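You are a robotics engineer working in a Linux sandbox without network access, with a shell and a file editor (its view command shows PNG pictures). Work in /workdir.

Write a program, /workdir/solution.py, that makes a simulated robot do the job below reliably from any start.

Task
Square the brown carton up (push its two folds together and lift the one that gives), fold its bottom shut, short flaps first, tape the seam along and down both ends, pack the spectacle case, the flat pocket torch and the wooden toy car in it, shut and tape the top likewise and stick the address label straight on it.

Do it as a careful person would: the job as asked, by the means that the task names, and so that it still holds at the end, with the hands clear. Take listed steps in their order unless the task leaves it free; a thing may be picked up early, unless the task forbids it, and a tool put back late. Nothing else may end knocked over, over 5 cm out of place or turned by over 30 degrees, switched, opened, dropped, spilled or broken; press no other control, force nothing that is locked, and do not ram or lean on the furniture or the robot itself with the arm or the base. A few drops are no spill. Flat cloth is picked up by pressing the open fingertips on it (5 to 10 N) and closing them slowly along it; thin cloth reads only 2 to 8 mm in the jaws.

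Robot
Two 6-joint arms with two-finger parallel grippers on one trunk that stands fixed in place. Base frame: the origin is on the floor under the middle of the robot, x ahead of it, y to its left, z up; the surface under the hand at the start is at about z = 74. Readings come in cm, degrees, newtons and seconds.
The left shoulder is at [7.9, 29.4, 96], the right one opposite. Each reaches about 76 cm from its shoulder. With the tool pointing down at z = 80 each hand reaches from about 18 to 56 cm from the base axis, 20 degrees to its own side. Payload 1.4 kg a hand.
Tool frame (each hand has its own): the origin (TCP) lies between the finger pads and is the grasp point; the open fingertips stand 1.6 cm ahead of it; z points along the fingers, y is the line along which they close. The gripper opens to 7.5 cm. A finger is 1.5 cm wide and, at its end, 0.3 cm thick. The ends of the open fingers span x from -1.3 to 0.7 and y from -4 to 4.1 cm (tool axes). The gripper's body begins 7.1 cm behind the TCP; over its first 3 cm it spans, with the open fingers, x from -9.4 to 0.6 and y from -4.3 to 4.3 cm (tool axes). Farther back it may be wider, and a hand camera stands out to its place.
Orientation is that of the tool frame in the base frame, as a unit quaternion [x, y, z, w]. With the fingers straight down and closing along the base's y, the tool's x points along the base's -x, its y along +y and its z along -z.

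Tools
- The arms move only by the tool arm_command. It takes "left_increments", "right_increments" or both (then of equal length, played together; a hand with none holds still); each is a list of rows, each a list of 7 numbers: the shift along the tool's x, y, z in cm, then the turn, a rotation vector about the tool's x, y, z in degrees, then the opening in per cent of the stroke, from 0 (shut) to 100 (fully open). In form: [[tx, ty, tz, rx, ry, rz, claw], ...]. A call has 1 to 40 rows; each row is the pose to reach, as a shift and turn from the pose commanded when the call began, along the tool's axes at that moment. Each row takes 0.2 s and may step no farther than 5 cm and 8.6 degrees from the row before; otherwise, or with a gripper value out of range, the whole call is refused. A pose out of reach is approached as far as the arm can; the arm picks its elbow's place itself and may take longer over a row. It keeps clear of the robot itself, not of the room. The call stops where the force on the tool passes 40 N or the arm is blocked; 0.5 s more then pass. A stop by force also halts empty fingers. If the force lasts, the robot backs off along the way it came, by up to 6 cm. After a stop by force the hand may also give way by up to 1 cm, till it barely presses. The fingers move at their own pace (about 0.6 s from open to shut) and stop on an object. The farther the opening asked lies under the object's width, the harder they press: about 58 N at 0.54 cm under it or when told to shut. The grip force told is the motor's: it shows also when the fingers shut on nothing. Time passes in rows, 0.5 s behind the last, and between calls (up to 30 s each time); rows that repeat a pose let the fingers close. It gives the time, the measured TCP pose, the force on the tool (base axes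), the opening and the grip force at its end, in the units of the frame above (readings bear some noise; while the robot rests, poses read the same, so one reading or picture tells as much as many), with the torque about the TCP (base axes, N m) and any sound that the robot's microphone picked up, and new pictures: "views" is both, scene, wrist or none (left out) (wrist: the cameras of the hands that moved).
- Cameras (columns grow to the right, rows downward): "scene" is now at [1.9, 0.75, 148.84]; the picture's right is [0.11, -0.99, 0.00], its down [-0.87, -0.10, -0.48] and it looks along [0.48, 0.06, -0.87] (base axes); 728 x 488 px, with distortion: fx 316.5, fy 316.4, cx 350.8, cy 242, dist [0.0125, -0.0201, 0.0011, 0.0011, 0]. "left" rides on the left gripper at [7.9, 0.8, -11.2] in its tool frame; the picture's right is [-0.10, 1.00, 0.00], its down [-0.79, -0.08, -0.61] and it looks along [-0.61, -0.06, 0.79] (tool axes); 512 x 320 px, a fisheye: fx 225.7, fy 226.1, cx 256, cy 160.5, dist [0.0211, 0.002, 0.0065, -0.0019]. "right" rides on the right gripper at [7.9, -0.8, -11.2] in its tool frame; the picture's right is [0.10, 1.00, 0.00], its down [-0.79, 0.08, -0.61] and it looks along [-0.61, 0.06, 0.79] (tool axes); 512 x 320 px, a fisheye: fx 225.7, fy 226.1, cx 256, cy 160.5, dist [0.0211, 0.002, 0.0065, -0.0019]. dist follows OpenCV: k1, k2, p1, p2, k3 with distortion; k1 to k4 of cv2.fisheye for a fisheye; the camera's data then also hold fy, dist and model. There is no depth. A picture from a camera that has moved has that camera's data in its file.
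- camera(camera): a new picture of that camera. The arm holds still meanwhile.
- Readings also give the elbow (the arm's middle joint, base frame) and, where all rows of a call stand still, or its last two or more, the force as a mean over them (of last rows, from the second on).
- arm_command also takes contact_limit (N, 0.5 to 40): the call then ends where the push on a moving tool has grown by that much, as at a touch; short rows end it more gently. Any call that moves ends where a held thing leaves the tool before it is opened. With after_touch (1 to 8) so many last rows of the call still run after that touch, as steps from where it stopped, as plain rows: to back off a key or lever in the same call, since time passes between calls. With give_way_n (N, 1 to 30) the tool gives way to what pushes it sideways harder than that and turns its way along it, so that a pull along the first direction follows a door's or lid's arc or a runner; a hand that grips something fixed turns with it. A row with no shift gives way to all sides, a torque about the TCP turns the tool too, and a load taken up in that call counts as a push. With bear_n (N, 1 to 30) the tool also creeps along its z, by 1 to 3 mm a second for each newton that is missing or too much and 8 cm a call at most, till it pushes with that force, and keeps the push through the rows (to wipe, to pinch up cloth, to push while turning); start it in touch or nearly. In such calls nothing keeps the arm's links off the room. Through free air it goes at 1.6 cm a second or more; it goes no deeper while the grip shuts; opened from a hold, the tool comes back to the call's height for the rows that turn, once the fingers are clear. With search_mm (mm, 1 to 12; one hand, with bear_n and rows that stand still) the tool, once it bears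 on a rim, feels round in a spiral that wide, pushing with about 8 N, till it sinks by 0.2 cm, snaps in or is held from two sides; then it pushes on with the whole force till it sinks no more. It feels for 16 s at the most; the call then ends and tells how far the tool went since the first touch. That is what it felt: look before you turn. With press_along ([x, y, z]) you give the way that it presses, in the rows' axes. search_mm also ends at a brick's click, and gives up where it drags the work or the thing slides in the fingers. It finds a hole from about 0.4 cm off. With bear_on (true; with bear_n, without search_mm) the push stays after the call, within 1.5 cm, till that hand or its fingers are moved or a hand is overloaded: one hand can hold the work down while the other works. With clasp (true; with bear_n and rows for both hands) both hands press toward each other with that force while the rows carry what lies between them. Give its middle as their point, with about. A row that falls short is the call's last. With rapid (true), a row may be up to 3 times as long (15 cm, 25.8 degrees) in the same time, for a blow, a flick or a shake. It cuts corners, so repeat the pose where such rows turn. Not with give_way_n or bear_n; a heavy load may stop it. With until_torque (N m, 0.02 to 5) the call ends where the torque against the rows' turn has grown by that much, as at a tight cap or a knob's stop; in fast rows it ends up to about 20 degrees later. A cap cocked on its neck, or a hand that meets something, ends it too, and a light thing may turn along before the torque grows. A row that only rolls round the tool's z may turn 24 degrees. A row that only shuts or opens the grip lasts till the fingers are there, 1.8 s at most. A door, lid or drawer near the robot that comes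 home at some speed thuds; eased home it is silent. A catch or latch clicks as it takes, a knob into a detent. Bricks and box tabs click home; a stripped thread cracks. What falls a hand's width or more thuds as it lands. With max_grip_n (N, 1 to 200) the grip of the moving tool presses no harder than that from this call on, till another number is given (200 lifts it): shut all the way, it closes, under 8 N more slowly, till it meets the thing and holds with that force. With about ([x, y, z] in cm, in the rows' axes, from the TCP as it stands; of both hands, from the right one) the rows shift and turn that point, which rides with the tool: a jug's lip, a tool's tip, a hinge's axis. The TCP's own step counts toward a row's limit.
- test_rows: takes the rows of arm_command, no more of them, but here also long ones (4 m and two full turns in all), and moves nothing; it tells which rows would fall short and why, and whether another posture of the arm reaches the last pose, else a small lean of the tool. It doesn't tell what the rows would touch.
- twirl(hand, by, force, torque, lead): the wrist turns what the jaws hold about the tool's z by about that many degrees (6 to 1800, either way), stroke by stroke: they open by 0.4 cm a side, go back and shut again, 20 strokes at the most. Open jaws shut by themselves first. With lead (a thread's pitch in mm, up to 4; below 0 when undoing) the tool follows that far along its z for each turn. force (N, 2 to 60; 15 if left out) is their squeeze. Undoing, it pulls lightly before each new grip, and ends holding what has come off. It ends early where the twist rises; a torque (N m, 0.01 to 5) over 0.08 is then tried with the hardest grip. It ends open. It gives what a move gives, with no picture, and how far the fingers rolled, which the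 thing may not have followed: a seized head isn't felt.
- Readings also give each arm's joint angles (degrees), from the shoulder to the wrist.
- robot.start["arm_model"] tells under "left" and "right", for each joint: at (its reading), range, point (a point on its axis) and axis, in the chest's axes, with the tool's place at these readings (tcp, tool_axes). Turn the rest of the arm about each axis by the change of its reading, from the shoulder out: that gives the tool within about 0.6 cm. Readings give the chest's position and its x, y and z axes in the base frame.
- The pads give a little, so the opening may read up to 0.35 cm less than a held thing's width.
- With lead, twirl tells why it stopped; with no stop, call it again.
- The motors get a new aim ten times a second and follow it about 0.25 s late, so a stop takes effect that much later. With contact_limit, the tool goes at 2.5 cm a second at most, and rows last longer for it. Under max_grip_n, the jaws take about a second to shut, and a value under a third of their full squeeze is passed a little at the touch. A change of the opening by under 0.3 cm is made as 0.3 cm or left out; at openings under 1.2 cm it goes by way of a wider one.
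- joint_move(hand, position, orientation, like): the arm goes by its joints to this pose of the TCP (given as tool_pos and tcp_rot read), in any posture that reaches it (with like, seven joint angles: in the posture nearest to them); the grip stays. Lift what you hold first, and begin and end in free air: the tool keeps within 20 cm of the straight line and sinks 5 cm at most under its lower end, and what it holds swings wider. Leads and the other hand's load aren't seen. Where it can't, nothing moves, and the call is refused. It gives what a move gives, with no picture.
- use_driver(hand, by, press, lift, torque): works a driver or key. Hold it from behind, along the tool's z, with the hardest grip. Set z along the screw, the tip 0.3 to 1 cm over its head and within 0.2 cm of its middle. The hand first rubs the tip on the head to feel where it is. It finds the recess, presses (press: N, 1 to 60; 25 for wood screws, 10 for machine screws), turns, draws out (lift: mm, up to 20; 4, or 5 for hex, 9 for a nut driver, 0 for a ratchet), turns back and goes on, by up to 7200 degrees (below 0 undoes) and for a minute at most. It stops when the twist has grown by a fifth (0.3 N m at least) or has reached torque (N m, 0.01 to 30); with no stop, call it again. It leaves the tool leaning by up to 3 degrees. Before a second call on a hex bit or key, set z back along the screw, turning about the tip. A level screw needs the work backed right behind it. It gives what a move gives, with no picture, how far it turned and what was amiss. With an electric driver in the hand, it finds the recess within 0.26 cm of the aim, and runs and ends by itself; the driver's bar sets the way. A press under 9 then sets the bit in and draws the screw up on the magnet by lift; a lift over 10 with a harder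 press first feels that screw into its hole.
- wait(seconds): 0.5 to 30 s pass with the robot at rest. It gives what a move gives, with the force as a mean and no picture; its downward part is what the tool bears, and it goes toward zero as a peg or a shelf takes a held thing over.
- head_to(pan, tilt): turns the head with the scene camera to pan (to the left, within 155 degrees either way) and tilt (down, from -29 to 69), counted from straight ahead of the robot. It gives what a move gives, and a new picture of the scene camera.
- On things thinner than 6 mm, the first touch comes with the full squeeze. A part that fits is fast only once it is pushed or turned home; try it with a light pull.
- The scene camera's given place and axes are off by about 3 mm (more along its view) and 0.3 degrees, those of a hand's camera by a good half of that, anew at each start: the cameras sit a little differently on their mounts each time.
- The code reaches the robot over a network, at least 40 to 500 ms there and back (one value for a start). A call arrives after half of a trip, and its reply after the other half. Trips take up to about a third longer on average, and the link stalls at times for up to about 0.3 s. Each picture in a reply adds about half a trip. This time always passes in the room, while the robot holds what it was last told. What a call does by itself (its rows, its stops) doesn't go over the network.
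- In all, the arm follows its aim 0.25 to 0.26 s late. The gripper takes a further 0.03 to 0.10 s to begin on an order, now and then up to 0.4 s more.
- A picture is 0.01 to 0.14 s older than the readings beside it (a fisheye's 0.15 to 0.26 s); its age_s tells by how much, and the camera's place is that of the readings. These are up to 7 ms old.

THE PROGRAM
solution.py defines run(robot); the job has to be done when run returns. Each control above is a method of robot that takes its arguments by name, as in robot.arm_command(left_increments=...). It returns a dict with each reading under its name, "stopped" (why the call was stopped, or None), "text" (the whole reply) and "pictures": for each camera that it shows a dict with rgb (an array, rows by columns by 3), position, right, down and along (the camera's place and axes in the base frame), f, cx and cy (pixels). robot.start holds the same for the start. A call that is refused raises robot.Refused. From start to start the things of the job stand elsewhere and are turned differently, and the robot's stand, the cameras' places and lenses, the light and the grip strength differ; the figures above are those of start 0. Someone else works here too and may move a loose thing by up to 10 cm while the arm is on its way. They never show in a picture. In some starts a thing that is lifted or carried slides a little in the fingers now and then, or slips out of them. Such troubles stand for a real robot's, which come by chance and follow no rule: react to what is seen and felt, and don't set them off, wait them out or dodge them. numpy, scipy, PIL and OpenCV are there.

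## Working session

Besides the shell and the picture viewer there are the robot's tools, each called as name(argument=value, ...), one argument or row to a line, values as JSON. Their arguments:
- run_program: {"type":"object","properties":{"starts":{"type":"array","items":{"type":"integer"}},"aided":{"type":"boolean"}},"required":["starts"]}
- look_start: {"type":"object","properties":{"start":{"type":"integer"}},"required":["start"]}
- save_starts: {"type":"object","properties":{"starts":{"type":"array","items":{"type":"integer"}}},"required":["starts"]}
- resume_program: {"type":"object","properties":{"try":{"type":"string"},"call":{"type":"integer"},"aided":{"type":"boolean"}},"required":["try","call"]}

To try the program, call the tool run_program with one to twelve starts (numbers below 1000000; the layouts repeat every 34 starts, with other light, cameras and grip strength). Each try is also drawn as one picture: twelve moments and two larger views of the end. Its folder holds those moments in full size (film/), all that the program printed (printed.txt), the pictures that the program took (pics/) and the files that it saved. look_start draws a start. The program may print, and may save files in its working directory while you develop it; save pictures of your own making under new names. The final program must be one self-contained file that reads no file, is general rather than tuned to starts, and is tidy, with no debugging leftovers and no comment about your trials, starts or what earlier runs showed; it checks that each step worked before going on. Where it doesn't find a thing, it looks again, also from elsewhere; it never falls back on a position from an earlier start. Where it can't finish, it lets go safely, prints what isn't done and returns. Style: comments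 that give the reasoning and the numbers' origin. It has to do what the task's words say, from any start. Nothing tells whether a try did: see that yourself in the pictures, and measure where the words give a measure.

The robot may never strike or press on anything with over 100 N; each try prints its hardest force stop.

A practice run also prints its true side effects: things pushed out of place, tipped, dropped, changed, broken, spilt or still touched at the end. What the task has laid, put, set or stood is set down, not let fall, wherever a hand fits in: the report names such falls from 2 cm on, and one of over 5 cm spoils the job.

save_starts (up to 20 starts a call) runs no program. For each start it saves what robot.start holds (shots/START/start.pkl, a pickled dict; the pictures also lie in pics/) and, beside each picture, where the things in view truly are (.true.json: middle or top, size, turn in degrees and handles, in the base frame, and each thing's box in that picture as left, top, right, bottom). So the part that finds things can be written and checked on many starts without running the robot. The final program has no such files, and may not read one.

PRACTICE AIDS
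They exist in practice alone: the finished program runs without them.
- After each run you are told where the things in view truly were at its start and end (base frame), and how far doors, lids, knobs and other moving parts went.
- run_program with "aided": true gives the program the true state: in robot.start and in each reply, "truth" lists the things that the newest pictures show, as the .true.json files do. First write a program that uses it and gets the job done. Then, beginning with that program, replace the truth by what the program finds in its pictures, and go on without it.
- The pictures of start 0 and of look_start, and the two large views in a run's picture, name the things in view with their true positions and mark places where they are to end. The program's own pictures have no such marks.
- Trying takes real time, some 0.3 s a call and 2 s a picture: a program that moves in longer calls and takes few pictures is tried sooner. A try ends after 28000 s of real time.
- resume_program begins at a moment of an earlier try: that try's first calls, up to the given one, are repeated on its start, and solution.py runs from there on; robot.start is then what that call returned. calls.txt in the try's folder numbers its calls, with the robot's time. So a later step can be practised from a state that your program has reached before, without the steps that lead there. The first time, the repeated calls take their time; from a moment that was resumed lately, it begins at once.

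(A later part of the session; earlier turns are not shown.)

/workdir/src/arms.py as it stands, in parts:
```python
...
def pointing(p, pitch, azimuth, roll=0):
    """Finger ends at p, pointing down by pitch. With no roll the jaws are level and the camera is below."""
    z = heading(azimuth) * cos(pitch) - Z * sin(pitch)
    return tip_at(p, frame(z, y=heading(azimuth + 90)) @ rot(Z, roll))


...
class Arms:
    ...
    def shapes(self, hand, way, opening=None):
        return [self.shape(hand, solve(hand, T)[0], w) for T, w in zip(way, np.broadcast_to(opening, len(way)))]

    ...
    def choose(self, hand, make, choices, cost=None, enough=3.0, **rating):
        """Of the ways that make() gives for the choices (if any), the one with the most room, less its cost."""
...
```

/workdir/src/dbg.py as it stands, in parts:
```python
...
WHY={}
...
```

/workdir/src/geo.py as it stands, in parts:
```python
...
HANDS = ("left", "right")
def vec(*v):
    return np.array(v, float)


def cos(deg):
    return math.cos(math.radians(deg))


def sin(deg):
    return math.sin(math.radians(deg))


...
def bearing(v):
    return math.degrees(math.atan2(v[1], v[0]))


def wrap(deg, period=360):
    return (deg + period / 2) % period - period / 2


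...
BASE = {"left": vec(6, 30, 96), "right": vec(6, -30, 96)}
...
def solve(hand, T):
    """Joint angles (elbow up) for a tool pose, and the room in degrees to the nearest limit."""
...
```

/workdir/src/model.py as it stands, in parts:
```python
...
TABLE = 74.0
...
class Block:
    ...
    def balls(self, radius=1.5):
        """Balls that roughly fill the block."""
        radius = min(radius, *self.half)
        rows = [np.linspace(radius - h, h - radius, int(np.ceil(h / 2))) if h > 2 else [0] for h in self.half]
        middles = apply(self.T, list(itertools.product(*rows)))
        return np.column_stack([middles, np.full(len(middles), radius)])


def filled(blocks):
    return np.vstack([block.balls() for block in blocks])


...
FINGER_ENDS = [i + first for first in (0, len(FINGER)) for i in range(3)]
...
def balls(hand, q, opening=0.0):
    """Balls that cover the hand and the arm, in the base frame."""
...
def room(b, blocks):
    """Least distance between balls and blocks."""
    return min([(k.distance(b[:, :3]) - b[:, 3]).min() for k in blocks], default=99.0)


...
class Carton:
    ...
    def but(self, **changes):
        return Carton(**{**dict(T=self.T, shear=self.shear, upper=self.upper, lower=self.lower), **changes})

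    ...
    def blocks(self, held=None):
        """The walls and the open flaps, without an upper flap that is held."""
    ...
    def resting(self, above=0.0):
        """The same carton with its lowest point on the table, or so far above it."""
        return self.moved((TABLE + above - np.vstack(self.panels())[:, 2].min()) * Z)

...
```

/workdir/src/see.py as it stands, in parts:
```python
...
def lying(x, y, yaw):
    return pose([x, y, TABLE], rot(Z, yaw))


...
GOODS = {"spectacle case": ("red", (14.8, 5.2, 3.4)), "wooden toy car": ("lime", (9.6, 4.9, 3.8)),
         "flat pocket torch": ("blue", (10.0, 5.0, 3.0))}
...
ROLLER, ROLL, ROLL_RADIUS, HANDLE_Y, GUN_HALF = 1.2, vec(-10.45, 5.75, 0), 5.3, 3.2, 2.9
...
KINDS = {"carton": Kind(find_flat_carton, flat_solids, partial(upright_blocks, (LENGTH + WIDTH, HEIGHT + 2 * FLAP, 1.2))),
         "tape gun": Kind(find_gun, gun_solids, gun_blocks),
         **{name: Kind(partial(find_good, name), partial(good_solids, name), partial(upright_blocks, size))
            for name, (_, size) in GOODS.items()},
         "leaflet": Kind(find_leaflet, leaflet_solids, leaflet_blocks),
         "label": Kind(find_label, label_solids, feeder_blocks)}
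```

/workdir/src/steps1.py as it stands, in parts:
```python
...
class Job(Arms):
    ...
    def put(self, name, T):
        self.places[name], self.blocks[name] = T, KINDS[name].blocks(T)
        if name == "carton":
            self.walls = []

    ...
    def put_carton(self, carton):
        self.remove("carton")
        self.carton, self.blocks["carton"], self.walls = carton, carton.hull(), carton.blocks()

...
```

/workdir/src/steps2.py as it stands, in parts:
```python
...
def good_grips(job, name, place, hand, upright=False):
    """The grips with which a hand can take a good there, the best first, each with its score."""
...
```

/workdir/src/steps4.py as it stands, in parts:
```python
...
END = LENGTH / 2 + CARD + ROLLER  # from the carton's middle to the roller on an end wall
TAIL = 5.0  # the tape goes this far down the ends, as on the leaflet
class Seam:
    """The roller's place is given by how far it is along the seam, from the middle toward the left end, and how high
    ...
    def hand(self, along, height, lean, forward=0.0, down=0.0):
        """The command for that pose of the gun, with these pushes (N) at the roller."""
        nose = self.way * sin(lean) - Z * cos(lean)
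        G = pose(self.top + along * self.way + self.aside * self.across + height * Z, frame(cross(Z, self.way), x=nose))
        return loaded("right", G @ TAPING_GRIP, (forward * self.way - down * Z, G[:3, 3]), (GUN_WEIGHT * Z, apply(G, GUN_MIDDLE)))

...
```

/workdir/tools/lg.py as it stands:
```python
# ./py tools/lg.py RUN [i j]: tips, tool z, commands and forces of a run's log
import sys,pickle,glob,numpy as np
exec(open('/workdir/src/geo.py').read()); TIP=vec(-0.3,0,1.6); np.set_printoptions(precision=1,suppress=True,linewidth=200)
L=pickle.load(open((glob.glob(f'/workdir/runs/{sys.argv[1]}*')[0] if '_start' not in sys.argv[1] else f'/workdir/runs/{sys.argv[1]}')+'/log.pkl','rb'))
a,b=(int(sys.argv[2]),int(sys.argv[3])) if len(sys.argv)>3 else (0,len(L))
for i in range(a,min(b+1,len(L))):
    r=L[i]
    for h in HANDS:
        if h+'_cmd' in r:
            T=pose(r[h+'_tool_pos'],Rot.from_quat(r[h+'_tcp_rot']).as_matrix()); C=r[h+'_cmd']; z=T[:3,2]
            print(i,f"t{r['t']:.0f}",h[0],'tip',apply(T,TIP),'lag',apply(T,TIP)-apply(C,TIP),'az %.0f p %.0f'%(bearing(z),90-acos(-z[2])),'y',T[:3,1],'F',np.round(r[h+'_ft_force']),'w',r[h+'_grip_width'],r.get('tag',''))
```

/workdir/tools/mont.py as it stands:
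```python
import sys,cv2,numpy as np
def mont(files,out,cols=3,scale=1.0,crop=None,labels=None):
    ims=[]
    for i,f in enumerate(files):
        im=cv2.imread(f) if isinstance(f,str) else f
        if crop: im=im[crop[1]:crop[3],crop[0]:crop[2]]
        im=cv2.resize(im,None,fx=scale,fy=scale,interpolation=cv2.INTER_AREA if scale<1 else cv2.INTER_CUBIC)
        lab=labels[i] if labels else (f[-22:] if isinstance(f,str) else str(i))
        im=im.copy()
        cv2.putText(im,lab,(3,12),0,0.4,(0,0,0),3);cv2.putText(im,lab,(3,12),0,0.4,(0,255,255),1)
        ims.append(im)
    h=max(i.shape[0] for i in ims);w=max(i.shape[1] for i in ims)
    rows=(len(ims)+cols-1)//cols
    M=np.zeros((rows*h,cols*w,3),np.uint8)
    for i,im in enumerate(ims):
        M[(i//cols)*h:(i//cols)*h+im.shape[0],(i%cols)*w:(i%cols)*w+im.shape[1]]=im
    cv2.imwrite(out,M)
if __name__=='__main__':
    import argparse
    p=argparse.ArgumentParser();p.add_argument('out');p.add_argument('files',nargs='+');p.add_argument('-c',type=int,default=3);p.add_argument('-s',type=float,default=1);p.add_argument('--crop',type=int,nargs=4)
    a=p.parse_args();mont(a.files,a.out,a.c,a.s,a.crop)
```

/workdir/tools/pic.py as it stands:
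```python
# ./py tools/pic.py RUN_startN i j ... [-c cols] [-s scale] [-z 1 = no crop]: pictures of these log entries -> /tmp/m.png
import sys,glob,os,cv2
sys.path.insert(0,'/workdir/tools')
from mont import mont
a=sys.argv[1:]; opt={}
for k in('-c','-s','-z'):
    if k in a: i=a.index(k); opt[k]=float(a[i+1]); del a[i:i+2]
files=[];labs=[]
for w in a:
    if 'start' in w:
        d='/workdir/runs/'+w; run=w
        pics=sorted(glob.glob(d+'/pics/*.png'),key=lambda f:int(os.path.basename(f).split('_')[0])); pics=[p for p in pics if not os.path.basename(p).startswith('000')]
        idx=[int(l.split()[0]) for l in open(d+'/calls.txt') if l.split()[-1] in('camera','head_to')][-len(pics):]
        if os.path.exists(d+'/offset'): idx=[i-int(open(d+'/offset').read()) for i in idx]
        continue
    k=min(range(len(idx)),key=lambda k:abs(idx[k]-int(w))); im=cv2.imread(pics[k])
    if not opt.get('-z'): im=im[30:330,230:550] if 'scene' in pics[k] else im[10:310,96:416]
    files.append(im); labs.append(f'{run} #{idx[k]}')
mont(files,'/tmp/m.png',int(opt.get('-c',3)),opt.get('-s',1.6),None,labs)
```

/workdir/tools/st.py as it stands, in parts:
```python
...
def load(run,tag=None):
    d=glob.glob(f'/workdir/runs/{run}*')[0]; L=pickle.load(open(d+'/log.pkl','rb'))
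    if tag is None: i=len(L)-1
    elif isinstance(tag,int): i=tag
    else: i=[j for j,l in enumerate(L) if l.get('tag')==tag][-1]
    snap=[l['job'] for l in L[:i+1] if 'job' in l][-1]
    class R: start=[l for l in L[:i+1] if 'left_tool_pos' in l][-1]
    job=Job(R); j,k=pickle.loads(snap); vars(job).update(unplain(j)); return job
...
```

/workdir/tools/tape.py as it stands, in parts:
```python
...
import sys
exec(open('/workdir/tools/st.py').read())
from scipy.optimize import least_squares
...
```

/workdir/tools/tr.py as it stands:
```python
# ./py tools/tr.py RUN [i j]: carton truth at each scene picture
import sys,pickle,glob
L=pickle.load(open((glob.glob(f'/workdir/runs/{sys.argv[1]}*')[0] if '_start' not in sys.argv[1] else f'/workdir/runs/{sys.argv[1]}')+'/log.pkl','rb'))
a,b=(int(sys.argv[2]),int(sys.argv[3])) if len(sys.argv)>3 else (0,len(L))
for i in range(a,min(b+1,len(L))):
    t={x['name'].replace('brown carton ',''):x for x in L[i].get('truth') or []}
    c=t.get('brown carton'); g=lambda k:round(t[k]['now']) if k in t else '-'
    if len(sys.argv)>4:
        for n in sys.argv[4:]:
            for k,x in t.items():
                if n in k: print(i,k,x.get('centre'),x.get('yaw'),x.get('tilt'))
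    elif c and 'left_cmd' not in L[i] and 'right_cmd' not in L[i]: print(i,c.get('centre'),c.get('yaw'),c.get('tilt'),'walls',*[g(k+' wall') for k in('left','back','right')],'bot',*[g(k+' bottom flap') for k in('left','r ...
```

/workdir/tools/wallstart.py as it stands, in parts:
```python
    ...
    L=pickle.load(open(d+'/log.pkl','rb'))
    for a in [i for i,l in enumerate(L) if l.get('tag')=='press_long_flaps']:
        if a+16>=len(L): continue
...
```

View /tmp/m.png

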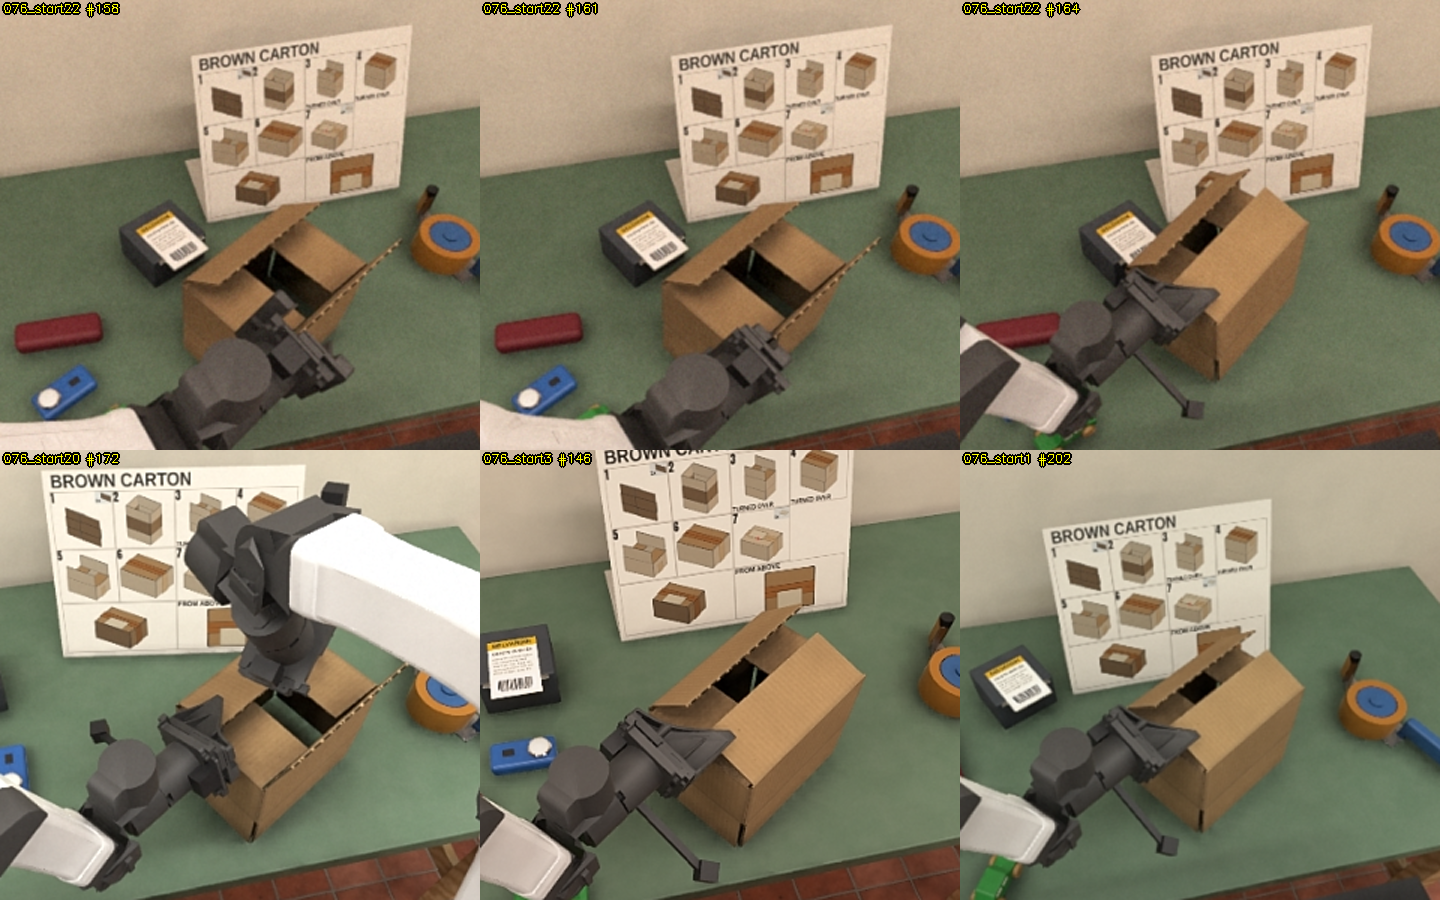

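```bash
cd /workdir && cat > /tmp/a.py <<'EOF'
exec(open('/workdir/tools/st.py').read())
import time
run='076_start3'; job=load(run,'press_long_flaps'); base=job.carton; job.blocks={k:v for k,v in job.blocks.items() if k=='carton'}
print(base.middle,bearing(base.seam))
def pinscore(carton,lean,grid):
    job.put_carton(carton); seam=Seam(carton)
    run = [(1, ROLLER, -10), (5, ROLLER, -25), (8, ROLLER, lean), (END + 3, 0, lean), (END + 2, -TAIL, lean), (END + 5, -TAIL, lean + 20)]
    mates = job.shapes("right", [seam.hand(*stage) for stage in run])
    def way(along, off, pitch, azimuth, roll):
        return [pointing(seam.top + along * seam.way + off * carton.across, pitch, azimuth, roll)] * len(run)
    p=job.choose('left',way,grid,opening=0,skip=['carton'],work=[carton.blocks()]*6,mates=mates,enough=4)
    return p
old=[(-2,2,4,6,9),[6],(20,27,35),range(-125,-39,15),(0,-45,45,-90,90)]
new=[(-2,1,4,7,9.5),(6,7.2),(8,14,20,27),range(-130,-59,10),(0,-45,45,-90,90,180)]
for low in (0,1):
  for x,y,yaw in [(46,-23,-57),(47,-22.5,-57),(46,-18,-55),(48,-22,-47),(44,-23,-57),(44,-21,-57),(44,-25,-57),(46,-23,-63),(43,-24,-52)]:
    c=base.but(T=lying(x,y,yaw),lower=None if low else (0,0,0,0)).resting(); seam=Seam(c)
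    stages = [(8, ROLLER), (END, -1), (END, -TAIL)]
    lean = next((a for a in (-52, -49, -46) if all(solve("right", seam.hand(*s, a, -2.5))[1] > 3 for s in stages)), -44)
    m=[round(solve('right',seam.hand(*s))[1],1) for s in ((-END-4,ROLLER+2,8),(-END-6,-1,8),(-END-6,-TAIL,8),(-END-3,ROLLER+2,8,3),(-END-3,2,8))]
    t=time.time(); a=pinscore(c,lean,old); b=pinscore(c,lean,new)
    print(low,x,y,yaw,lean,m,'%.1f'%a.score,a.choice,WHY[id(a.way)][1],'| %.1f'%b.score,b.choice,WHY[id(b.way)][1],round(time.time()-t))
EOF
./py /tmp/a.py; ./py tools/tape.py 076_start22 212 231 | cut -c1-150
```

```text
[ 45.8 -22.2  87. ] -54.79655154432688
0 46 -23 -57 -52 [np.float64(4.3), np.float64(9.7), np.float64(20.6), np.float64(8.0), np.float64(11.7)] 0.0 (9, 6, 20, -95, -45) l mate@3=0.0 | 1.5 (9.5, 7.2, 8, -100, -90) l mate@3=1.5 2
0 47 -22.5 -57 -52 [np.float64(2.4), np.float64(7.6), np.float64(18.4), np.float64(6.0), np.float64(9.7)] -0.2 (9, 6, 20, -95, -90) l mate@5=-0.0 | 1.3 (9.5, 7.2, 8, -100, -90) l mate@3=1.3 2
0 46 -18 -55 -52 [np.float64(10.7), np.float64(16.6), np.float64(27.8), np.float64(14.2), np.float64(18.0)] -1.7 (9, 6, 20, -110, -90) l reach@0=-0.4 | 0.4 (4, 7.2, 14, -110, 180) l mate@4=0.4 2
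0 48 -22 -47 -52 [np.float64(-1.5), np.float64(-1.5), np.float64(-1.5), np.float64(-1.5), np.float64(-1.5)] 1.8 (6, 6, 20, -95, -45) l mate@5=1.8 | 2.5 (1, 7.2, 8, -90, -45) l mate@0=2.5 1
0 44 -23 -57 -52 [np.float64(10.3), np.float64(16.0), np.float64(27.3), np.float64(14.0), np.float64(17.8)] 0.5 (9, 6, 20, -95, -45) l mate@3=0.5 | 1.8 (9.5, 7.2, 8, -110, -90) l mate@4=1.8 2
0 44 -21 -57 -52 [np.float64(14.9), np.float64(21.0), np.float64(30.1), np.float64(18.5), np.float64(22.3)] -0.0 (9, 6, 20, -110, -90) l mate@4=-0.0 | 0.9 (9.5, 7.2, 8, -110, -90) l mate@4=0.9 2
0 44 -25 -57 -52 [np.float64(5.3), np.float64(10.6), np.float64(21.7), np.float64(9.1), np.float64(12.9)] 1.1 (9, 6, 20, -95, -45) l mate@5=1.1 | 2.2 (7, 7.2, 8, -100, -90) l mate@5=2.2 1
0 46 -23 -63 -52 [np.float64(16.0), np.float64(22.4), np.float64(32.7), np.float64(19.5), np.float64(23.4)] -7.6 (2, 6, 20, -95, -90) l mate@4=-1.9 | -1.8 (7, 7.2, 20, -110, 180) l reach@0=-0.4 2
0 43 -24 -52 -52 [np.float64(0.9), np.float64(5.8), np.float64(16.8), np.float64(4.7), np.float64(8.5)] 1.7 (6, 6, 20, -95, -45) l mate@1=1.7 | 2.5 (7, 7.2, 8, -100, -45) l mate@5=2.5 1
1 46 -23 -57 -52 [np.float64(27.1), np.float64(29.2), np.float64(29.2), np.float64(28.3), np.float64(30.8)] 0.3 (9, 6, 20, -95, -45) l mate@3=0.3 | 1.4 (9.5, 7.2, 8, -110, 45) l mate@3=1.4 2
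1 47 -22.5 -57 -52 [np.float64(24.8), np.float64(27.2), np.float64(30.1), np.float64(28.9), np.float64(31.7)] -0.8 (9, 6, 20, -95, -45) l mate@3=-0.2 | 0.8 (9.5, 7.2, 14, -110, 180) l mate@3=0.8 2
1 46 -18 -55 -52 [np.float64(33.8), np.float64(32.7), np.float64(32.7), np.float64(32.0), np.float64(34.5)] 0.2 (9, 6, 20, -95, -45) l mate@3=0.2 | 0.9 (9.5, 7.2, 8, -100, 0) l mate@3=0.9 2
1 48 -22 -47 -52 [np.float64(0.7), np.float64(1.7), np.float64(9.4), np.float64(5.0), np.float64(7.8)] 1.7 (6, 6, 20, -95, -45) l mate@5=1.7 | 2.4 (1, 7.2, 8, -90, -45) l mate@0=2.4 1
1 44 -23 -57 -52 [np.float64(29.3), np.float64(28.3), np.float64(28.3), np.float64(27.4), np.float64(29.8)] 1.0 (9, 6, 20, -95, -45) l mate@5=1.0 | 1.9 (9.5, 7.2, 8, -110, 45) l mate@5=1.9 1
1 44 -21 -57 -52 [np.float64(31.2), np.float64(30.1), np.float64(30.1), np.float64(29.3), np.float64(31.8)] 0.6 (9, 6, 20, -95, -45) l mate@3=0.6 | 1.6 (9.5, 7.2, 8, -110, 45) l mate@3=1.6 2
1 44 -25 -57 -52 [np.float64(27.5), np.float64(26.6), np.float64(26.6), np.float64(25.6), np.float64(27.9)] 1.0 (9, 6, 20, -95, -45) l mate@5=1.0 | 2.0 (9.5, 7.2, 8, -110, 0) l mate@5=2.0 1
1 46 -23 -63 -52 [np.float64(33.9), np.float64(32.7), np.float64(32.7), np.float64(32.0), np.float64(34.6)] -8.7 (9, 6, 20, -110, -90) l mate@4=-2.2 | -1.4 (9.5, 7.2, 8, -110, -90) l reach@0=-0.3 2
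1 43 -24 -52 -52 [np.float64(23.7), np.float64(24.5), np.float64(24.5), np.float64(23.4), np.float64(25.7)] 1.7 (6, 6, 20, -95, -45) l mate@1=1.7 | 2.5 (7, 7.2, 14, -110, -45) l mate@5=2.5 1
212 L roller [ 0.6 -2.2  2.2] lean -11 F [-1.  1.  3.] TRUE [ 0.9 -1.2  1.1] lean -8 yaw -1 tip 1 box [0.3 0.2] -0 L 0.8 23 
213 L roller [ 0.6 -2.2  2.2] lean -11 F [-1. -1.  2.] TRUE [ 0.9 -1.2  1.1] lean -8 yaw -1 tip 1 box [0.3 0.2] -0 L 0.9 23 
214 L roller [ 0.6 -2.2  2.2] lean -11 F [-1. -1.  3.] TRUE [ 0.9 -1.2  1.1] lean -8 yaw -1 tip 1 box [0.3 0.2] -0 L 0.9 21 
216 R roller [ 3.2 -1.4  2.5] lean -24 F [ 0. -1.  2.] TRUE [ 3.1 -0.4  1.2] lean -22 yaw -0 tip 1 box [0.3 0.2] -0 L 0.9 22  rip
217 R roller [ 5.3 -1.1  2.5] lean -37 F [-1. -2.  2.] TRUE [ 4.8 -0.1  1.1] lean -36 yaw -0 tip 2 box [0.3 0.2] -0 L 0.9 22  rip
218 R roller [ 6.8 -0.9  2.3] lean -51 F [-1.  2.  2.] TRUE [ 5.5 -0.3  1.2] lean -51 yaw -0 tip 2 box [0.3 0.2] -0 L 0.9 22  rip
219 R roller [ 8.5 -0.7  2.2] lean -52 F [-2.  1.  0.] TRUE [ 7.3 -0.1  1.2] lean -52 yaw -1 tip 3 box [0.3 0.2] -0 L 0.9 21 
220 R roller [ 9.5 -0.9  2.2] lean -52 F [-1.  1. -1.] TRUE [ 8.2 -0.3  1.1] lean -52 yaw -0 tip 2 box [0.3 0.2] -0 L 0.9 22  rip
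221 R roller [10.5 -1.   2.2] lean -52 F [-1.  2. -1.] TRUE [ 9.2 -0.4  1.2] lean -52 yaw -0 tip 2 box [0.3 0.2] -0 L 0.9 22  rip
222 R roller [11.3 -1.   2.2] lean -52 F [-2.  1. -2.] TRUE [ 9.8 -0.4  1.3] lean -53 yaw -0 tip 2 box [0.3 0.2] -0 L 0.9 21 
223 R roller [12.8 -1.3  1.7] lean -50 F [ 1.  0. -3.] TRUE [11.8 -0.7  0.5] lean -50 yaw -2 tip 2 box [0.3 0.2] -0 L 0.9 23 
224 R roller [14.6 -1.2  0.3] lean -48 F [-1.  0. -5.] TRUE [13.4 -0.6 -0.8] lean -48 yaw -3 tip 3 box [0.3 0.2] -0 L 0.9 22 
225 R roller [13.  -1.8  0.1] lean -50 F [ 5. -1. -3.] TRUE [12.5 -1.4 -1.2] lean -50 yaw -2 tip 1 box [0.2 0.2] -0 L 0.9 21  rip
226 R roller [13.1 -1.2  0.5] lean -52 F [ 2.  0. -5.] TRUE [12.3 -0.9 -0.6] lean -52 yaw -1 tip 1 box [0.2 0.2] -0 L 0.9 22 
227 R roller [13.1 -1.3 -3.5] lean -52 F [ 5. -0. -3.] TRUE [12.4 -1.1 -4.7] lean -51 yaw -1 tip 1 box [0.2 0.2] -0 L 0.9 20  rip
228 R roller [12.9 -1.5 -3.5] lean -44 F [ 4. -2. -5.] TRUE [12.4 -0.9 -4.9] lean -43 yaw -1 tip 1 box [0.2 0.2] -0 L 0.9 22 
229 R roller [13.  -1.5 -3.3] lean -38 F [ 5.  0. -4.] TRUE [12.6 -0.7 -4.7] lean -37 yaw -1 tip 1 box [0.2 0.2] -0 L 0.9 21  snap
230 R roller [18.9 -1.5  6.7] lean -19 F [-1.  2. -7.] TRUE [18.7 -0.3  5.2] lean -18 yaw 0 tip 1 box [0.2 0.2] -0 L 0.9 21 
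231 L roller [19.  -1.5  6.8] lean -19 F [ 0.  2. -6.] TRUE [17.6  0.2  5.2] lean -18 yaw 0 tip 1 box [ 1.3 -0.3] -0 L 5.6 -2 
```

```bash
cd /workdir && ./py tools/tr.py 076_start22 229 241 "brown carton" | grep -v "flap\|wall"; ./py tools/lg.py 076_start22 229 241 | cut -c1-140; for s in 3 17; do n=$(grep -o "== draw_tape #[0-9]*" runs/076_start$s/printed.txt | head -1 | grep -o "[0-9]*$"); ./py tools/tr.py 076_start$s $((n-2)) $((n+9)) "brown carton" | grep -v "flap\|wall"; done
```

```text
229 brown carton [40.3, -26.5, 87.1] -52.0 90
230 brown carton [40.3, -26.5, 87.1] -52.0 90
231 brown carton [40.0, -25.3, 89.0] -52.0 90
232 brown carton [39.9, -25.4, 89.0] -51.0 90
233 brown carton [39.9, -25.4, 89.0] -51.0 90
234 brown carton [39.9, -25.4, 89.0] -51.0 90
235 brown carton [39.9, -25.4, 89.0] -51.0 90
236 brown carton [39.9, -25.4, 89.0] -51.0 90
237 brown carton [39.9, -25.4, 89.0] -51.0 90
238 brown carton [39.7, -21.6, 87.1] -54.0 90
239 brown carton [39.7, -21.6, 87.1] -54.0 90
240 brown carton [39.7, -21.6, 87.1] -54.0 90
241 brown carton [39.7, -21.6, 87.1] -54.0 90
229 t627 r tip [ 35.6  -2.2 106.4] lag [-0.7  1.3 -0.8] az 25 p 14 y [-0.5  0.6 -0.6] F [-3.  4. -4.] w 2.17 
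230 t631 r tip [ 35.6  -2.2 118.4] lag [-0.3 -0.2 -1.1] az 32 p 18 y [-0.6  0.7 -0.3] F [-1. -2. -7.] w 2.17 
231 t633 l tip [ 45.7 -10.7  98. ] lag [ 0.4  0.  -0.3] az -100 p 25 y [ 0.7  0.2 -0.7] F [-2.  1. -2.] w 0.0 draw_tape
232 t643 r tip [ 43.2 -68.3  78.9] lag [-1.  -0.4 -0.6] az 18 p 74 y [ 0.3 -0.9  0. ] F [ 2.  0. -3.] w 2.17 
233 t644 r tip [ 43.5 -68.3  75.9] lag [-0.8 -0.3 -0.3] az 18 p 73 y [ 0.3 -0.9  0. ] F [-1. -0. -2.] w 2.17 
234 t646 r tip [ 44.4 -68.   74.9] lag [-0.6 -0.4 -0.3] az 20 p 70 y [ 0.3 -0.9 -0. ] F [ 0. -2. -2.] w 2.17 
235 t648 r tip [ 44.8 -67.8  75.2] lag [-0.2 -0.2 -0. ] az 21 p 68 y [ 0.3 -0.9 -0. ] F [-1.  2.  0.] w 7.49 
236 t650 r tip [ 44.7 -67.6  80.6] lag [-0.3 -0.  -0.2] az 22 p 68 y [ 0.3 -0.9 -0. ] F [-1.  1.  0.] w 7.49 
237 t654 r tip [  9.3 -54.5 102.5] lag [-0.1 -0.1  0.2] az -81 p 80 y [1.  0.1 0. ] F [ 0. -0.  1.] w 7.49 
238 t660 l tip [  9.5  54.5 102.4] lag [0.1 0.1 0. ] az 80 p 80 y [-1.   0.1 -0. ] F [0. 2. 1.] w 0.0 
240 t664 r tip [ 44.1 -67.9  79.8] lag [-0.2 -0.   0.3] az 20 p 70 y [ 0.3 -0.9 -0. ] F [-0.  2.  1.] w 7.49 
202 brown carton [40.1, -28.3, 87.1] -52.0 90
203 brown carton [40.1, -28.3, 87.1] -52.0 90
204 brown carton [40.2, -28.1, 87.1] -52.0 90
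205 brown carton [40.2, -28.1, 87.1] -52.0 90
206 brown carton [40.2, -28.1, 87.1] -52.0 90
207 brown carton [40.2, -28.1, 87.1] -52.0 90
208 brown carton [40.2, -28.1, 87.1] -52.0 90
209 brown carton [40.2, -28.1, 87.1] -52.0 90
210 brown carton [40.2, -28.1, 87.1] -52.0 90
211 brown carton [40.2, -28.1, 87.1] -52.0 90
212 brown carton [40.2, -28.1, 87.1] -52.0 90
213 brown carton [40.2, -28.1, 87.1] -52.0 90
269 brown carton [40.3, -27.5, 87.1] -54.0 90
270 brown carton [40.3, -27.5, 87.1] -54.0 90
271 brown carton [40.5, -27.3, 87.1] -54.0 90
272 brown carton [40.5, -27.3, 87.1] -54.0 90
273 brown carton [40.5, -27.3, 87.1] -54.0 90
274 brown carton [40.5, -27.3, 87.1] -54.0 90
275 brown carton [40.5, -27.3, 87.1] -54.0 90
276 brown carton [40.5, -27.3, 87.1] -54.0 90
277 brown carton [40.5, -27.3, 87.1] -54.0 90
278 brown carton [40.5, -27.3, 87.1] -54.0 90
279 brown carton [40.5, -27.3, 87.1] -54.0 90
280 brown carton [40.5, -27.3, 87.1] -54.0 90
```

```bash
cd /workdir && ls runs/076_start22/film; ./py tools/tr.py 076_start22 228 238 "back bottom" "front bottom" "left wall" "right wall" | grep "^23[018]"; ./py tools/pic.py 076_start22 215 239 -c 2 -s 2.2
```

```text
00_0s.png
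01_68s.png
02_136s.png
03_184s.png
04_273s.png
05_372s.png
06_419s.png
07_495s.png
08_539s.png
09_595s.png
10_689s.png
11_693s.png
230 back bottom flap [50.3, -19.2, 92.2] None None
230 front bottom flap [43.5, -23.9, 92.2] None None
230 left wall [40.0, -12.8, 87.1] None None
231 back bottom flap [50.5, -18.9, 93.9] None None
231 front bottom flap [43.7, -23.6, 94.0] None None
231 left wall [39.7, -11.8, 91.2] None None
```

View /tmp/m.png

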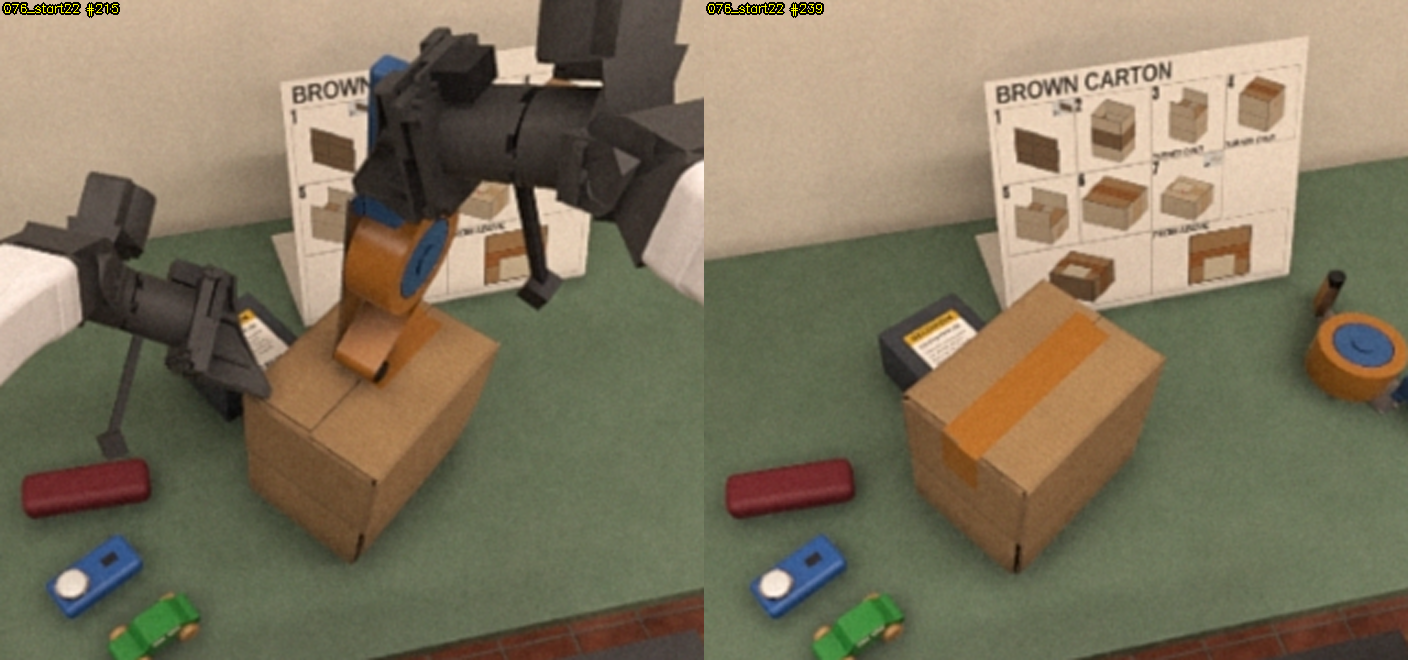

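```bash
cd /workdir && cat > /tmp/a.py <<'EOF'
exec(open('/workdir/tools/st.py').read())
run='076_start3'; job=load(run,'press_long_flaps'); base=job.carton; job.blocks={k:v for k,v in job.blocks.items() if k=='carton'}
def pinscore(carton,lean,grid):
    job.put_carton(carton); seam=Seam(carton)
    run = [(1, ROLLER, -10), (5, ROLLER, -25), (8, ROLLER, lean), (END + 3, 0, lean), (END + 2, -TAIL, lean), (END + 5, -TAIL, lean + 20)]
    mates = job.shapes("right", [seam.hand(*stage) for stage in run])
    def way(along, off, pitch, azimuth, roll):
        return [pointing(seam.top + along * seam.way + off * carton.across, pitch, azimuth, roll)] * len(run)
    return job.choose('left',way,grid,opening=0,skip=['carton'],work=[carton.blocks()]*6,mates=mates,enough=4)
new=[(0,3.5,7),(6,),(15,20),range(-120,-79,10),(0,-45,-90)]
low=int(sys.argv[1])
for yaw in (-56,-52,-48,-44):
  print('yaw',yaw)
  for x in (40,42,44,46):
    row=[]
    for y in (-26,-23,-20,-17,-14):
      c=base.but(T=lying(x,y,yaw),lower=None if low else (0,0,0,0)).resting(); seam=Seam(c)
      e=min(solve("right", seam.hand(*s, -52, -2.5))[1] for s in [(8, ROLLER), (END, -1), (END, -TAIL),(END+4,-TAIL)])
      m=min(solve('right',seam.hand(*s))[1] for s in ((-END-4,ROLLER+2,0),(-END-6,-1,4),(-END-6,-TAIL,8),(-END-3,ROLLER,8,3)))
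      b=pinscore(c,-52,new); row.append('%4.0f/%3.0f/%4.1f'%(m,e,b.score))
    print(x,*row,sep='  ')
EOF
(./py /tmp/a.py 0 > /tmp/o0 &) ; ./py /tmp/a.py 1 > /tmp/o1; sleep 3; paste /tmp/o0 /tmp/o1
```

```text
yaw -56	yaw -56
40    22/ 18/ 1.6    25/ 18/ 1.5    28/ 18/ 1.0    31/ 18/-0.6    35/ 18/-4.8	40    22/ 18/ 1.5    25/ 18/ 1.6    28/ 18/ 1.5    31/ 18/ 1.2    35/ 18/ 0.8
42    16/ 22/ 1.5    25/ 22/ 1.3    29/ 21/ 0.5    32/ 21/-2.2    36/ 20/-6.2	42    23/ 21/ 1.5    26/ 22/ 1.4    29/ 21/ 1.0    32/ 21/ 0.4    36/ 20/-0.3
44    11/ 26/ 1.4    19/ 25/ 1.0    25/ 24/ 0.2    31/ 24/-3.4    36/ 23/-6.5	44    24/ 22/ 1.4    27/ 25/ 1.0    30/ 24/ 0.3    33/ 24/-1.8    36/ 23/-3.8
46     5/ 30/ 1.4    12/ 29/ 0.8    19/ 27/-1.7    24/ 26/-4.6    29/ 26/-5.7	46    25/ 23/ 1.0    28/ 29/ 0.3    31/ 27/-1.7    34/ 26/-4.4    37/ 26/-7.8
yaw -52	yaw -52
40    14/ 19/ 1.6    22/ 19/ 1.6    26/ 19/ 1.6    29/ 19/ 1.5    32/ 19/ 0.9	40    21/ 16/ 1.6    23/ 19/ 1.6    26/ 19/ 1.6    29/ 19/ 1.6    32/ 19/ 1.6
42     8/ 23/ 1.5    17/ 23/ 1.6    24/ 23/ 1.6    30/ 22/ 1.3    33/ 22/ 0.4	42    21/ 16/ 1.5    24/ 22/ 1.5    27/ 23/ 1.5    30/ 22/ 1.6    33/ 22/ 1.5
44     3/ 27/ 1.5    11/ 27/ 1.5    18/ 26/ 1.6    23/ 25/ 1.1    28/ 25/-0.3	44    22/ 16/ 1.5    25/ 23/ 1.5    27/ 26/ 1.5    30/ 25/ 1.4    34/ 25/ 1.0
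46    -1/ 28/ 1.6     4/ 31/ 1.5    11/ 29/ 1.1    17/ 29/ 0.1    21/ 28/-2.9	46    18/ 17/ 1.5    25/ 24/ 1.3    28/ 29/ 1.3    31/ 29/ 0.8    34/ 28/-0.3
yaw -48	yaw -48
40     6/ 20/ 1.6    15/ 20/ 1.6    22/ 20/ 1.6    27/ 21/ 1.7    30/ 21/ 1.7	40    19/ 11/ 1.6    21/ 17/ 1.6    24/ 20/ 1.6    27/ 21/ 1.6    30/ 21/ 1.6
42     0/ 23/ 1.6     9/ 24/ 1.6    16/ 24/ 1.6    22/ 24/ 1.6    27/ 24/ 1.6	42    20/ 11/ 1.6    22/ 17/ 1.5    25/ 23/ 1.5    27/ 24/ 1.6    31/ 24/ 1.6
44    -1/ 23/ 1.6     3/ 28/ 1.6    10/ 28/ 1.6    16/ 27/ 1.6    20/ 27/ 1.3	44    15/ 11/ 1.6    23/ 17/ 1.5    25/ 24/ 1.5    28/ 27/ 1.5    31/ 27/ 1.5
46    -1/ 24/ 1.6    -1/ 28/ 1.6     3/ 32/ 1.5     9/ 31/ 1.5    13/ 30/ 0.8	46     8/ 12/ 1.6    17/ 18/ 1.5    24/ 24/ 1.5    29/ 31/ 1.5    32/ 30/ 1.3
yaw -44	yaw -44
40    -1/ 20/ 1.7     7/ 21/ 1.7    14/ 21/ 1.7    21/ 22/ 1.7    27/ 22/ 1.7	40    18/  7/ 1.7    20/ 12/ 1.7    22/ 18/ 1.7    25/ 22/ 1.7    28/ 22/ 1.7
42    -1/ 20/ 1.7     1/ 24/ 1.6     8/ 25/ 1.6    14/ 26/ 1.6    20/ 26/ 1.6	42    13/  6/ 1.7    20/ 12/ 1.6    23/ 18/ 1.6    25/ 24/ 1.6    28/ 26/ 1.6
44    -1/ 19/ 1.7    -1/ 24/ 1.7     1/ 29/ 1.6     8/ 29/ 1.6    13/ 29/ 1.6	44     6/  6/ 1.8    15/ 12/ 1.7    23/ 18/ 1.6    26/ 25/ 1.5    29/ 29/ 1.5
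46    -1/ 20/ 1.7    -1/ 24/ 1.6    -1/ 29/ 1.6     0/ 33/ 1.6     5/ 32/ 1.6	46    -1/  7/ 1.6     8/ 13/ 1.6    15/ 19/ 1.6    21/ 25/ 1.5    26/ 32/ 1.5
```

```bash
cd /workdir && cat tools/dry.py | head -70; cat > /tmp/a.py <<'EOF'
exec(open('/workdir/tools/st.py').read())
for pitch in (15,20,25,30,35,40,50,60,75,90):
    out=[]
    for roll in (0,180,90):
        r=max([r for r in np.arange(30,80,.5) if solve('right',pointing(vec(6+r*cos(25),-30+r*sin(25),75),pitch,25,roll))[1]>2] or [0]); 
        T=pointing(vec(6+r*cos(25),-30+r*sin(25),75),pitch,25,roll); b=np.delete(balls('right',solve('right',T)[0],0),FINGER_ENDS,0)
        out.append((r,round((b[:,2]-b[:,3]).min()-TABLE,1)))
    print(pitch,out)
EOF
./py /tmp/a.py
```

```text
# offline run of solution.py with a perfect robot and perception: ./py tools/dry.py [-v] layouts...
import sys,pickle,glob,os,copy,time,io,contextlib,numpy as np
from scipy.spatial.transform import Rotation as Rot
F=pickle.load(open('/workdir/view/found.pkl','rb')); src=open('/workdir/solution.py').read()
st0=pickle.load(open(glob.glob('/workdir/runs/040_start0/log.pkl')[0],'rb'))[0]
NAMES={'carton':'brown carton','tape gun':'blue tape gun','leaflet':'carton leaflet','label':'address label'}
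def one(n):
    g={}; exec(src,g); g['DRY']=True; g['VERBOSE']='-vv' in sys.argv
    class R:
        class Refused(Exception): pass
        def __init__(s): s.s={k:v for k,v in st0.items() if k not in('pictures','truth')}; s.s['text']=''; s.s['stopped']=None; s.start=dict(s.s); s.calls=0
        def arm_command(s,**k):
            job=g['JOB'][0]; s.calls+=1
            for h in('left','right'):
                rows=k.get(h+'_increments')
                if rows:
                    r=rows[-1]; T=job.aim[h]@g['pose'](r[:3],g['from_rotvec'](r[3:6])); m=len(rows); last=np.eye(4)
                    for row in rows:
                        M=g['pose'](row[:3],g['from_rotvec'](row[3:6])); d,a=g['gap'](last,M); last=M; assert d<=5 and a<=8.6,(d,a)
                    s.s[h+'_tool_pos']=list(T[:3,3]); s.s[h+'_tcp_rot']=list(Rot.from_matrix(T[:3,:3]).as_quat())
                    f=sys._getframe(); w=.3
                    while f:
                        if f.f_code.co_name=='take': w=sum(f.f_locals['widths'])/2
                        f=f.f_back
                    s.s[h+'_grip_width']=r[6]*.075 if r[6] else (s.s[h+'_grip_width'] if len(job.load[h]) else w)
            s.s['t']+=m*.2+.8; return dict(s.s)
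        def __getattr__(s,n): return lambda **k:dict(s.s)
    J=g['Job']; slid=[]; _sl=g['slide_carton']
    g['slide_carton']=lambda job,goal:(_sl(job,goal),slid.append(goal))
    def look(s,*a,**k): s.outline=F[n]['outline']; s.robot.calls+=1
    def find(s,name,sight):
        if name not in s.places: s.put(name,slid[-1] if name=='carton' and slid else F[n][NAMES.get(name,name)])
        return True
    def see_carton(s,guess,*a,**k):
        if k.get('shear')==23:
            if not opened: return None
            guess=g['on_its_side'](s.places['carton'],46)
        s.put_carton(guess); return guess
    opened=[]; _oc=g['open_carton']; g['open_carton']=lambda job,goal,*a:(opened.append((job.places['carton'],goal)),_oc(job,goal,*a))
    J.look,J.find,J.see_carton=look,find,see_carton
    if 'dry_patch' in g: g['dry_patch']()
    r=R(); out=io.StringIO(); t=time.time()
    with contextlib.redirect_stdout(out): g['run'](r)
    lines=out.getvalue().split('\n')
    if not any(a.startswith('-v') for a in sys.argv):
        lim=float(os.environ.get('LIM',0.3))
        lines=[l for l in lines if l.startswith(('FAILED','  !!')) or l.startswith('  plan') and float(l.split()[1])<lim]
    b=g['JOB'][0].bench
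    return f"{n}: t{r.s['t']:.0f} calls {r.calls} cpu {time.time()-t:.0f} bench {b[0,3]:.0f} {b[1,3]:.0f} {g['bearing'](b[:3,0]):.0f} moves {out.getvalue().count('== moved')}"+''.join(f" slid {T[0,3]:.0f} {T[1,3]:.0f} {g['bearing'](T[:3,0]):.0f}" for T in slid)+''.join(' open %d %d %d'%(A[0,3],A[1,3],g['bearing'](A[:3,0]))+(' -> %d %d %d'%(B[0,3],B[1,3],g['bearing'](B[:3,0])) if g['differ'](A,B,.1,1) else '') for A,B in opened)+''.join('\n   '+l.strip()[:170] for l in lines if l.strip())
os.chdir('/tmp')
ns=[int(a) for a in sys.argv[1:] if a[0]!='-'] or range(34)
from multiprocessing import Pool
import re,collections
agg=collections.OrderedDict(); heads=[]
with Pool(2) as p:
    for n,o in zip(ns,p.imap(one,ns)):
        if any(a.startswith('-v') for a in sys.argv): print(o,flush=True); continue
        L=o.split('\n'); heads.append(re.sub(r' calls \d+| bench| t\d+','',L[0]))
        for l in L[1:]:
            l=l.strip()
            if l.startswith('plan'): w=l.split(); key=' '.join(w[2:]).split(' (')[0]+' '+' '.join(re.findall(r'[lr] [a-zA-Z0-9/ =-]+@\d+',l.split(')')[-1])); key=re.sub(r'=-?\d+','',key); v=w[1]
            elif l.startswith('!!'): w=l.split(); key='margin '+w[3]+' '+w[-1]; v=w[4]
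            else: key=l.split(" ['")[0][:90]+' '+l.split(" ['")[-1][-50:]; v=''
            agg.setdefault(key,[]).append(f'{n}:{v}' if v else str(n))
if '-h' in sys.argv: print(' | '.join(heads))
for k,v in agg.items(): print(k,'=>',' '.join(v[:8]),f'(+{len(v)-8})' if len(v)>8 else '')
15 [(np.float64(75.5), np.float64(-6.1)), (0, np.float64(-8.3)), (np.float64(75.0), np.float64(-0.8))]
20 [(np.float64(74.5), np.float64(-4.8)), (0, np.float64(-6.5)), (np.float64(75.0), np.float64(0.1))]
25 [(np.float64(74.0), np.float64(-3.4)), (0, np.float64(-4.7)), (np.float64(74.5), np.float64(1.0))]
30 [(np.float64(72.5), np.float64(-2.1)), (0, np.float64(-3.6)), (np.float64(74.0), np.float64(1.6))]
35 [(np.float64(71.0), np.float64(-0.7)), (0, np.float64(-2.7)), (np.float64(73.0), np.float64(1.9))]
40 [(np.float64(69.5), np.float64(0.7)), (0, np.float64(-1.8)), (np.float64(72.0), np.float64(2.1))]
50 [(np.float64(66.0), np.float64(3.4)), (0, np.float64(0.0)), (np.float64(69.0), np.float64(2.6))]
60 [(np.float64(62.0), np.float64(3.8)), (0, np.float64(1.8)), (np.float64(65.5), np.float64(2.9))]
75 [(np.float64(55.0), np.float64(3.8)), (0, np.float64(2.8)), (np.float64(59.0), np.float64(3.4))]
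90 [(np.float64(48.5), np.float64(3.6)), (0, np.float64(3.6)), (np.float64(52.5), np.float64(3.6))]
```

```bash
cd /workdir && cat > /tmp/a.py <<'EOF'
exec(open('/workdir/tools/st.py').read())
F=pickle.load(open('/workdir/view/found.pkl','rb')); job=load('076_start3',0); NAMES={'carton':'brown carton','tape gun':'blue tape gun','leaflet':'carton leaflet','label':'address label'}
rs=[]
for n in range(34):
    job.blocks={}; job.places={}
    for k in KINDS:
        if k!='carton': job.put(k,F[n][NAMES.get(k,k)])
    for g in GOODS:
        T=job.places[g]; h=min(HANDS,key=lambda h:math.dist(BASE[h][:2],T[:2,3])); d=T[:2,3]-BASE[h][:2]; r=np.linalg.norm(d); rs.append(r)
        best=max([p.score for hh in HANDS for p in good_grips(job,g,T,hh)] or [-9])
        if r>55 or best<0.8: print(n,g[:9],T[:2,3],h,'r %.0f'%r,'rel %.0f'%wrap(bearing(T[:3,0])-bearing(d),180),'best %.1f'%best,'feeder %.1f leaflet %.1f'%tuple(room(filled(job.blocks[g]),job.blocks[k]) for k in('label','leaflet')))
print(np.percentile(rs,[10,50,75,90,95]))
EOF
./py /tmp/a.py; grep -n "moved\b.*cm\|[Ss]omeone" runs/07[4-6]*/printed.txt | head -5
```

```text
5 flat pock [75.2 -2.6] right r 74 rel -33 best -9.0 feeder 2.5 leaflet 5.8
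8 flat pock [55.3 -1.2] right r 57 rel -12 best 1.6 feeder 8.4 leaflet 21.7
11 flat pock [56.5  3.5] left r 57 rel 76 best 1.4 feeder 9.2 leaflet 19.7
13 flat pock [54.1 -2.6] right r 55 rel 90 best 1.0 feeder 5.1 leaflet 19.5
16 flat pock [59.  -0.1] right r 61 rel 71 best -0.3 feeder 8.9 leaflet 21.9
24 flat pock [56.3  1.6] left r 58 rel 58 best 1.4 feeder 6.9 leaflet 22.7
27 wooden to [62.8 19.3] left r 58 rel -38 best 1.4 feeder 6.8 leaflet 30.6
32 wooden to [36.  -2.4] right r 41 rel 58 best 0.7 feeder 31.0 leaflet 41.4
32 flat pock [ 70.4 -21. ] right r 65 rel -52 best -0.6 feeder 11.3 leaflet 4.9
[31.6 43.2 49.  53.3 57.1]
```

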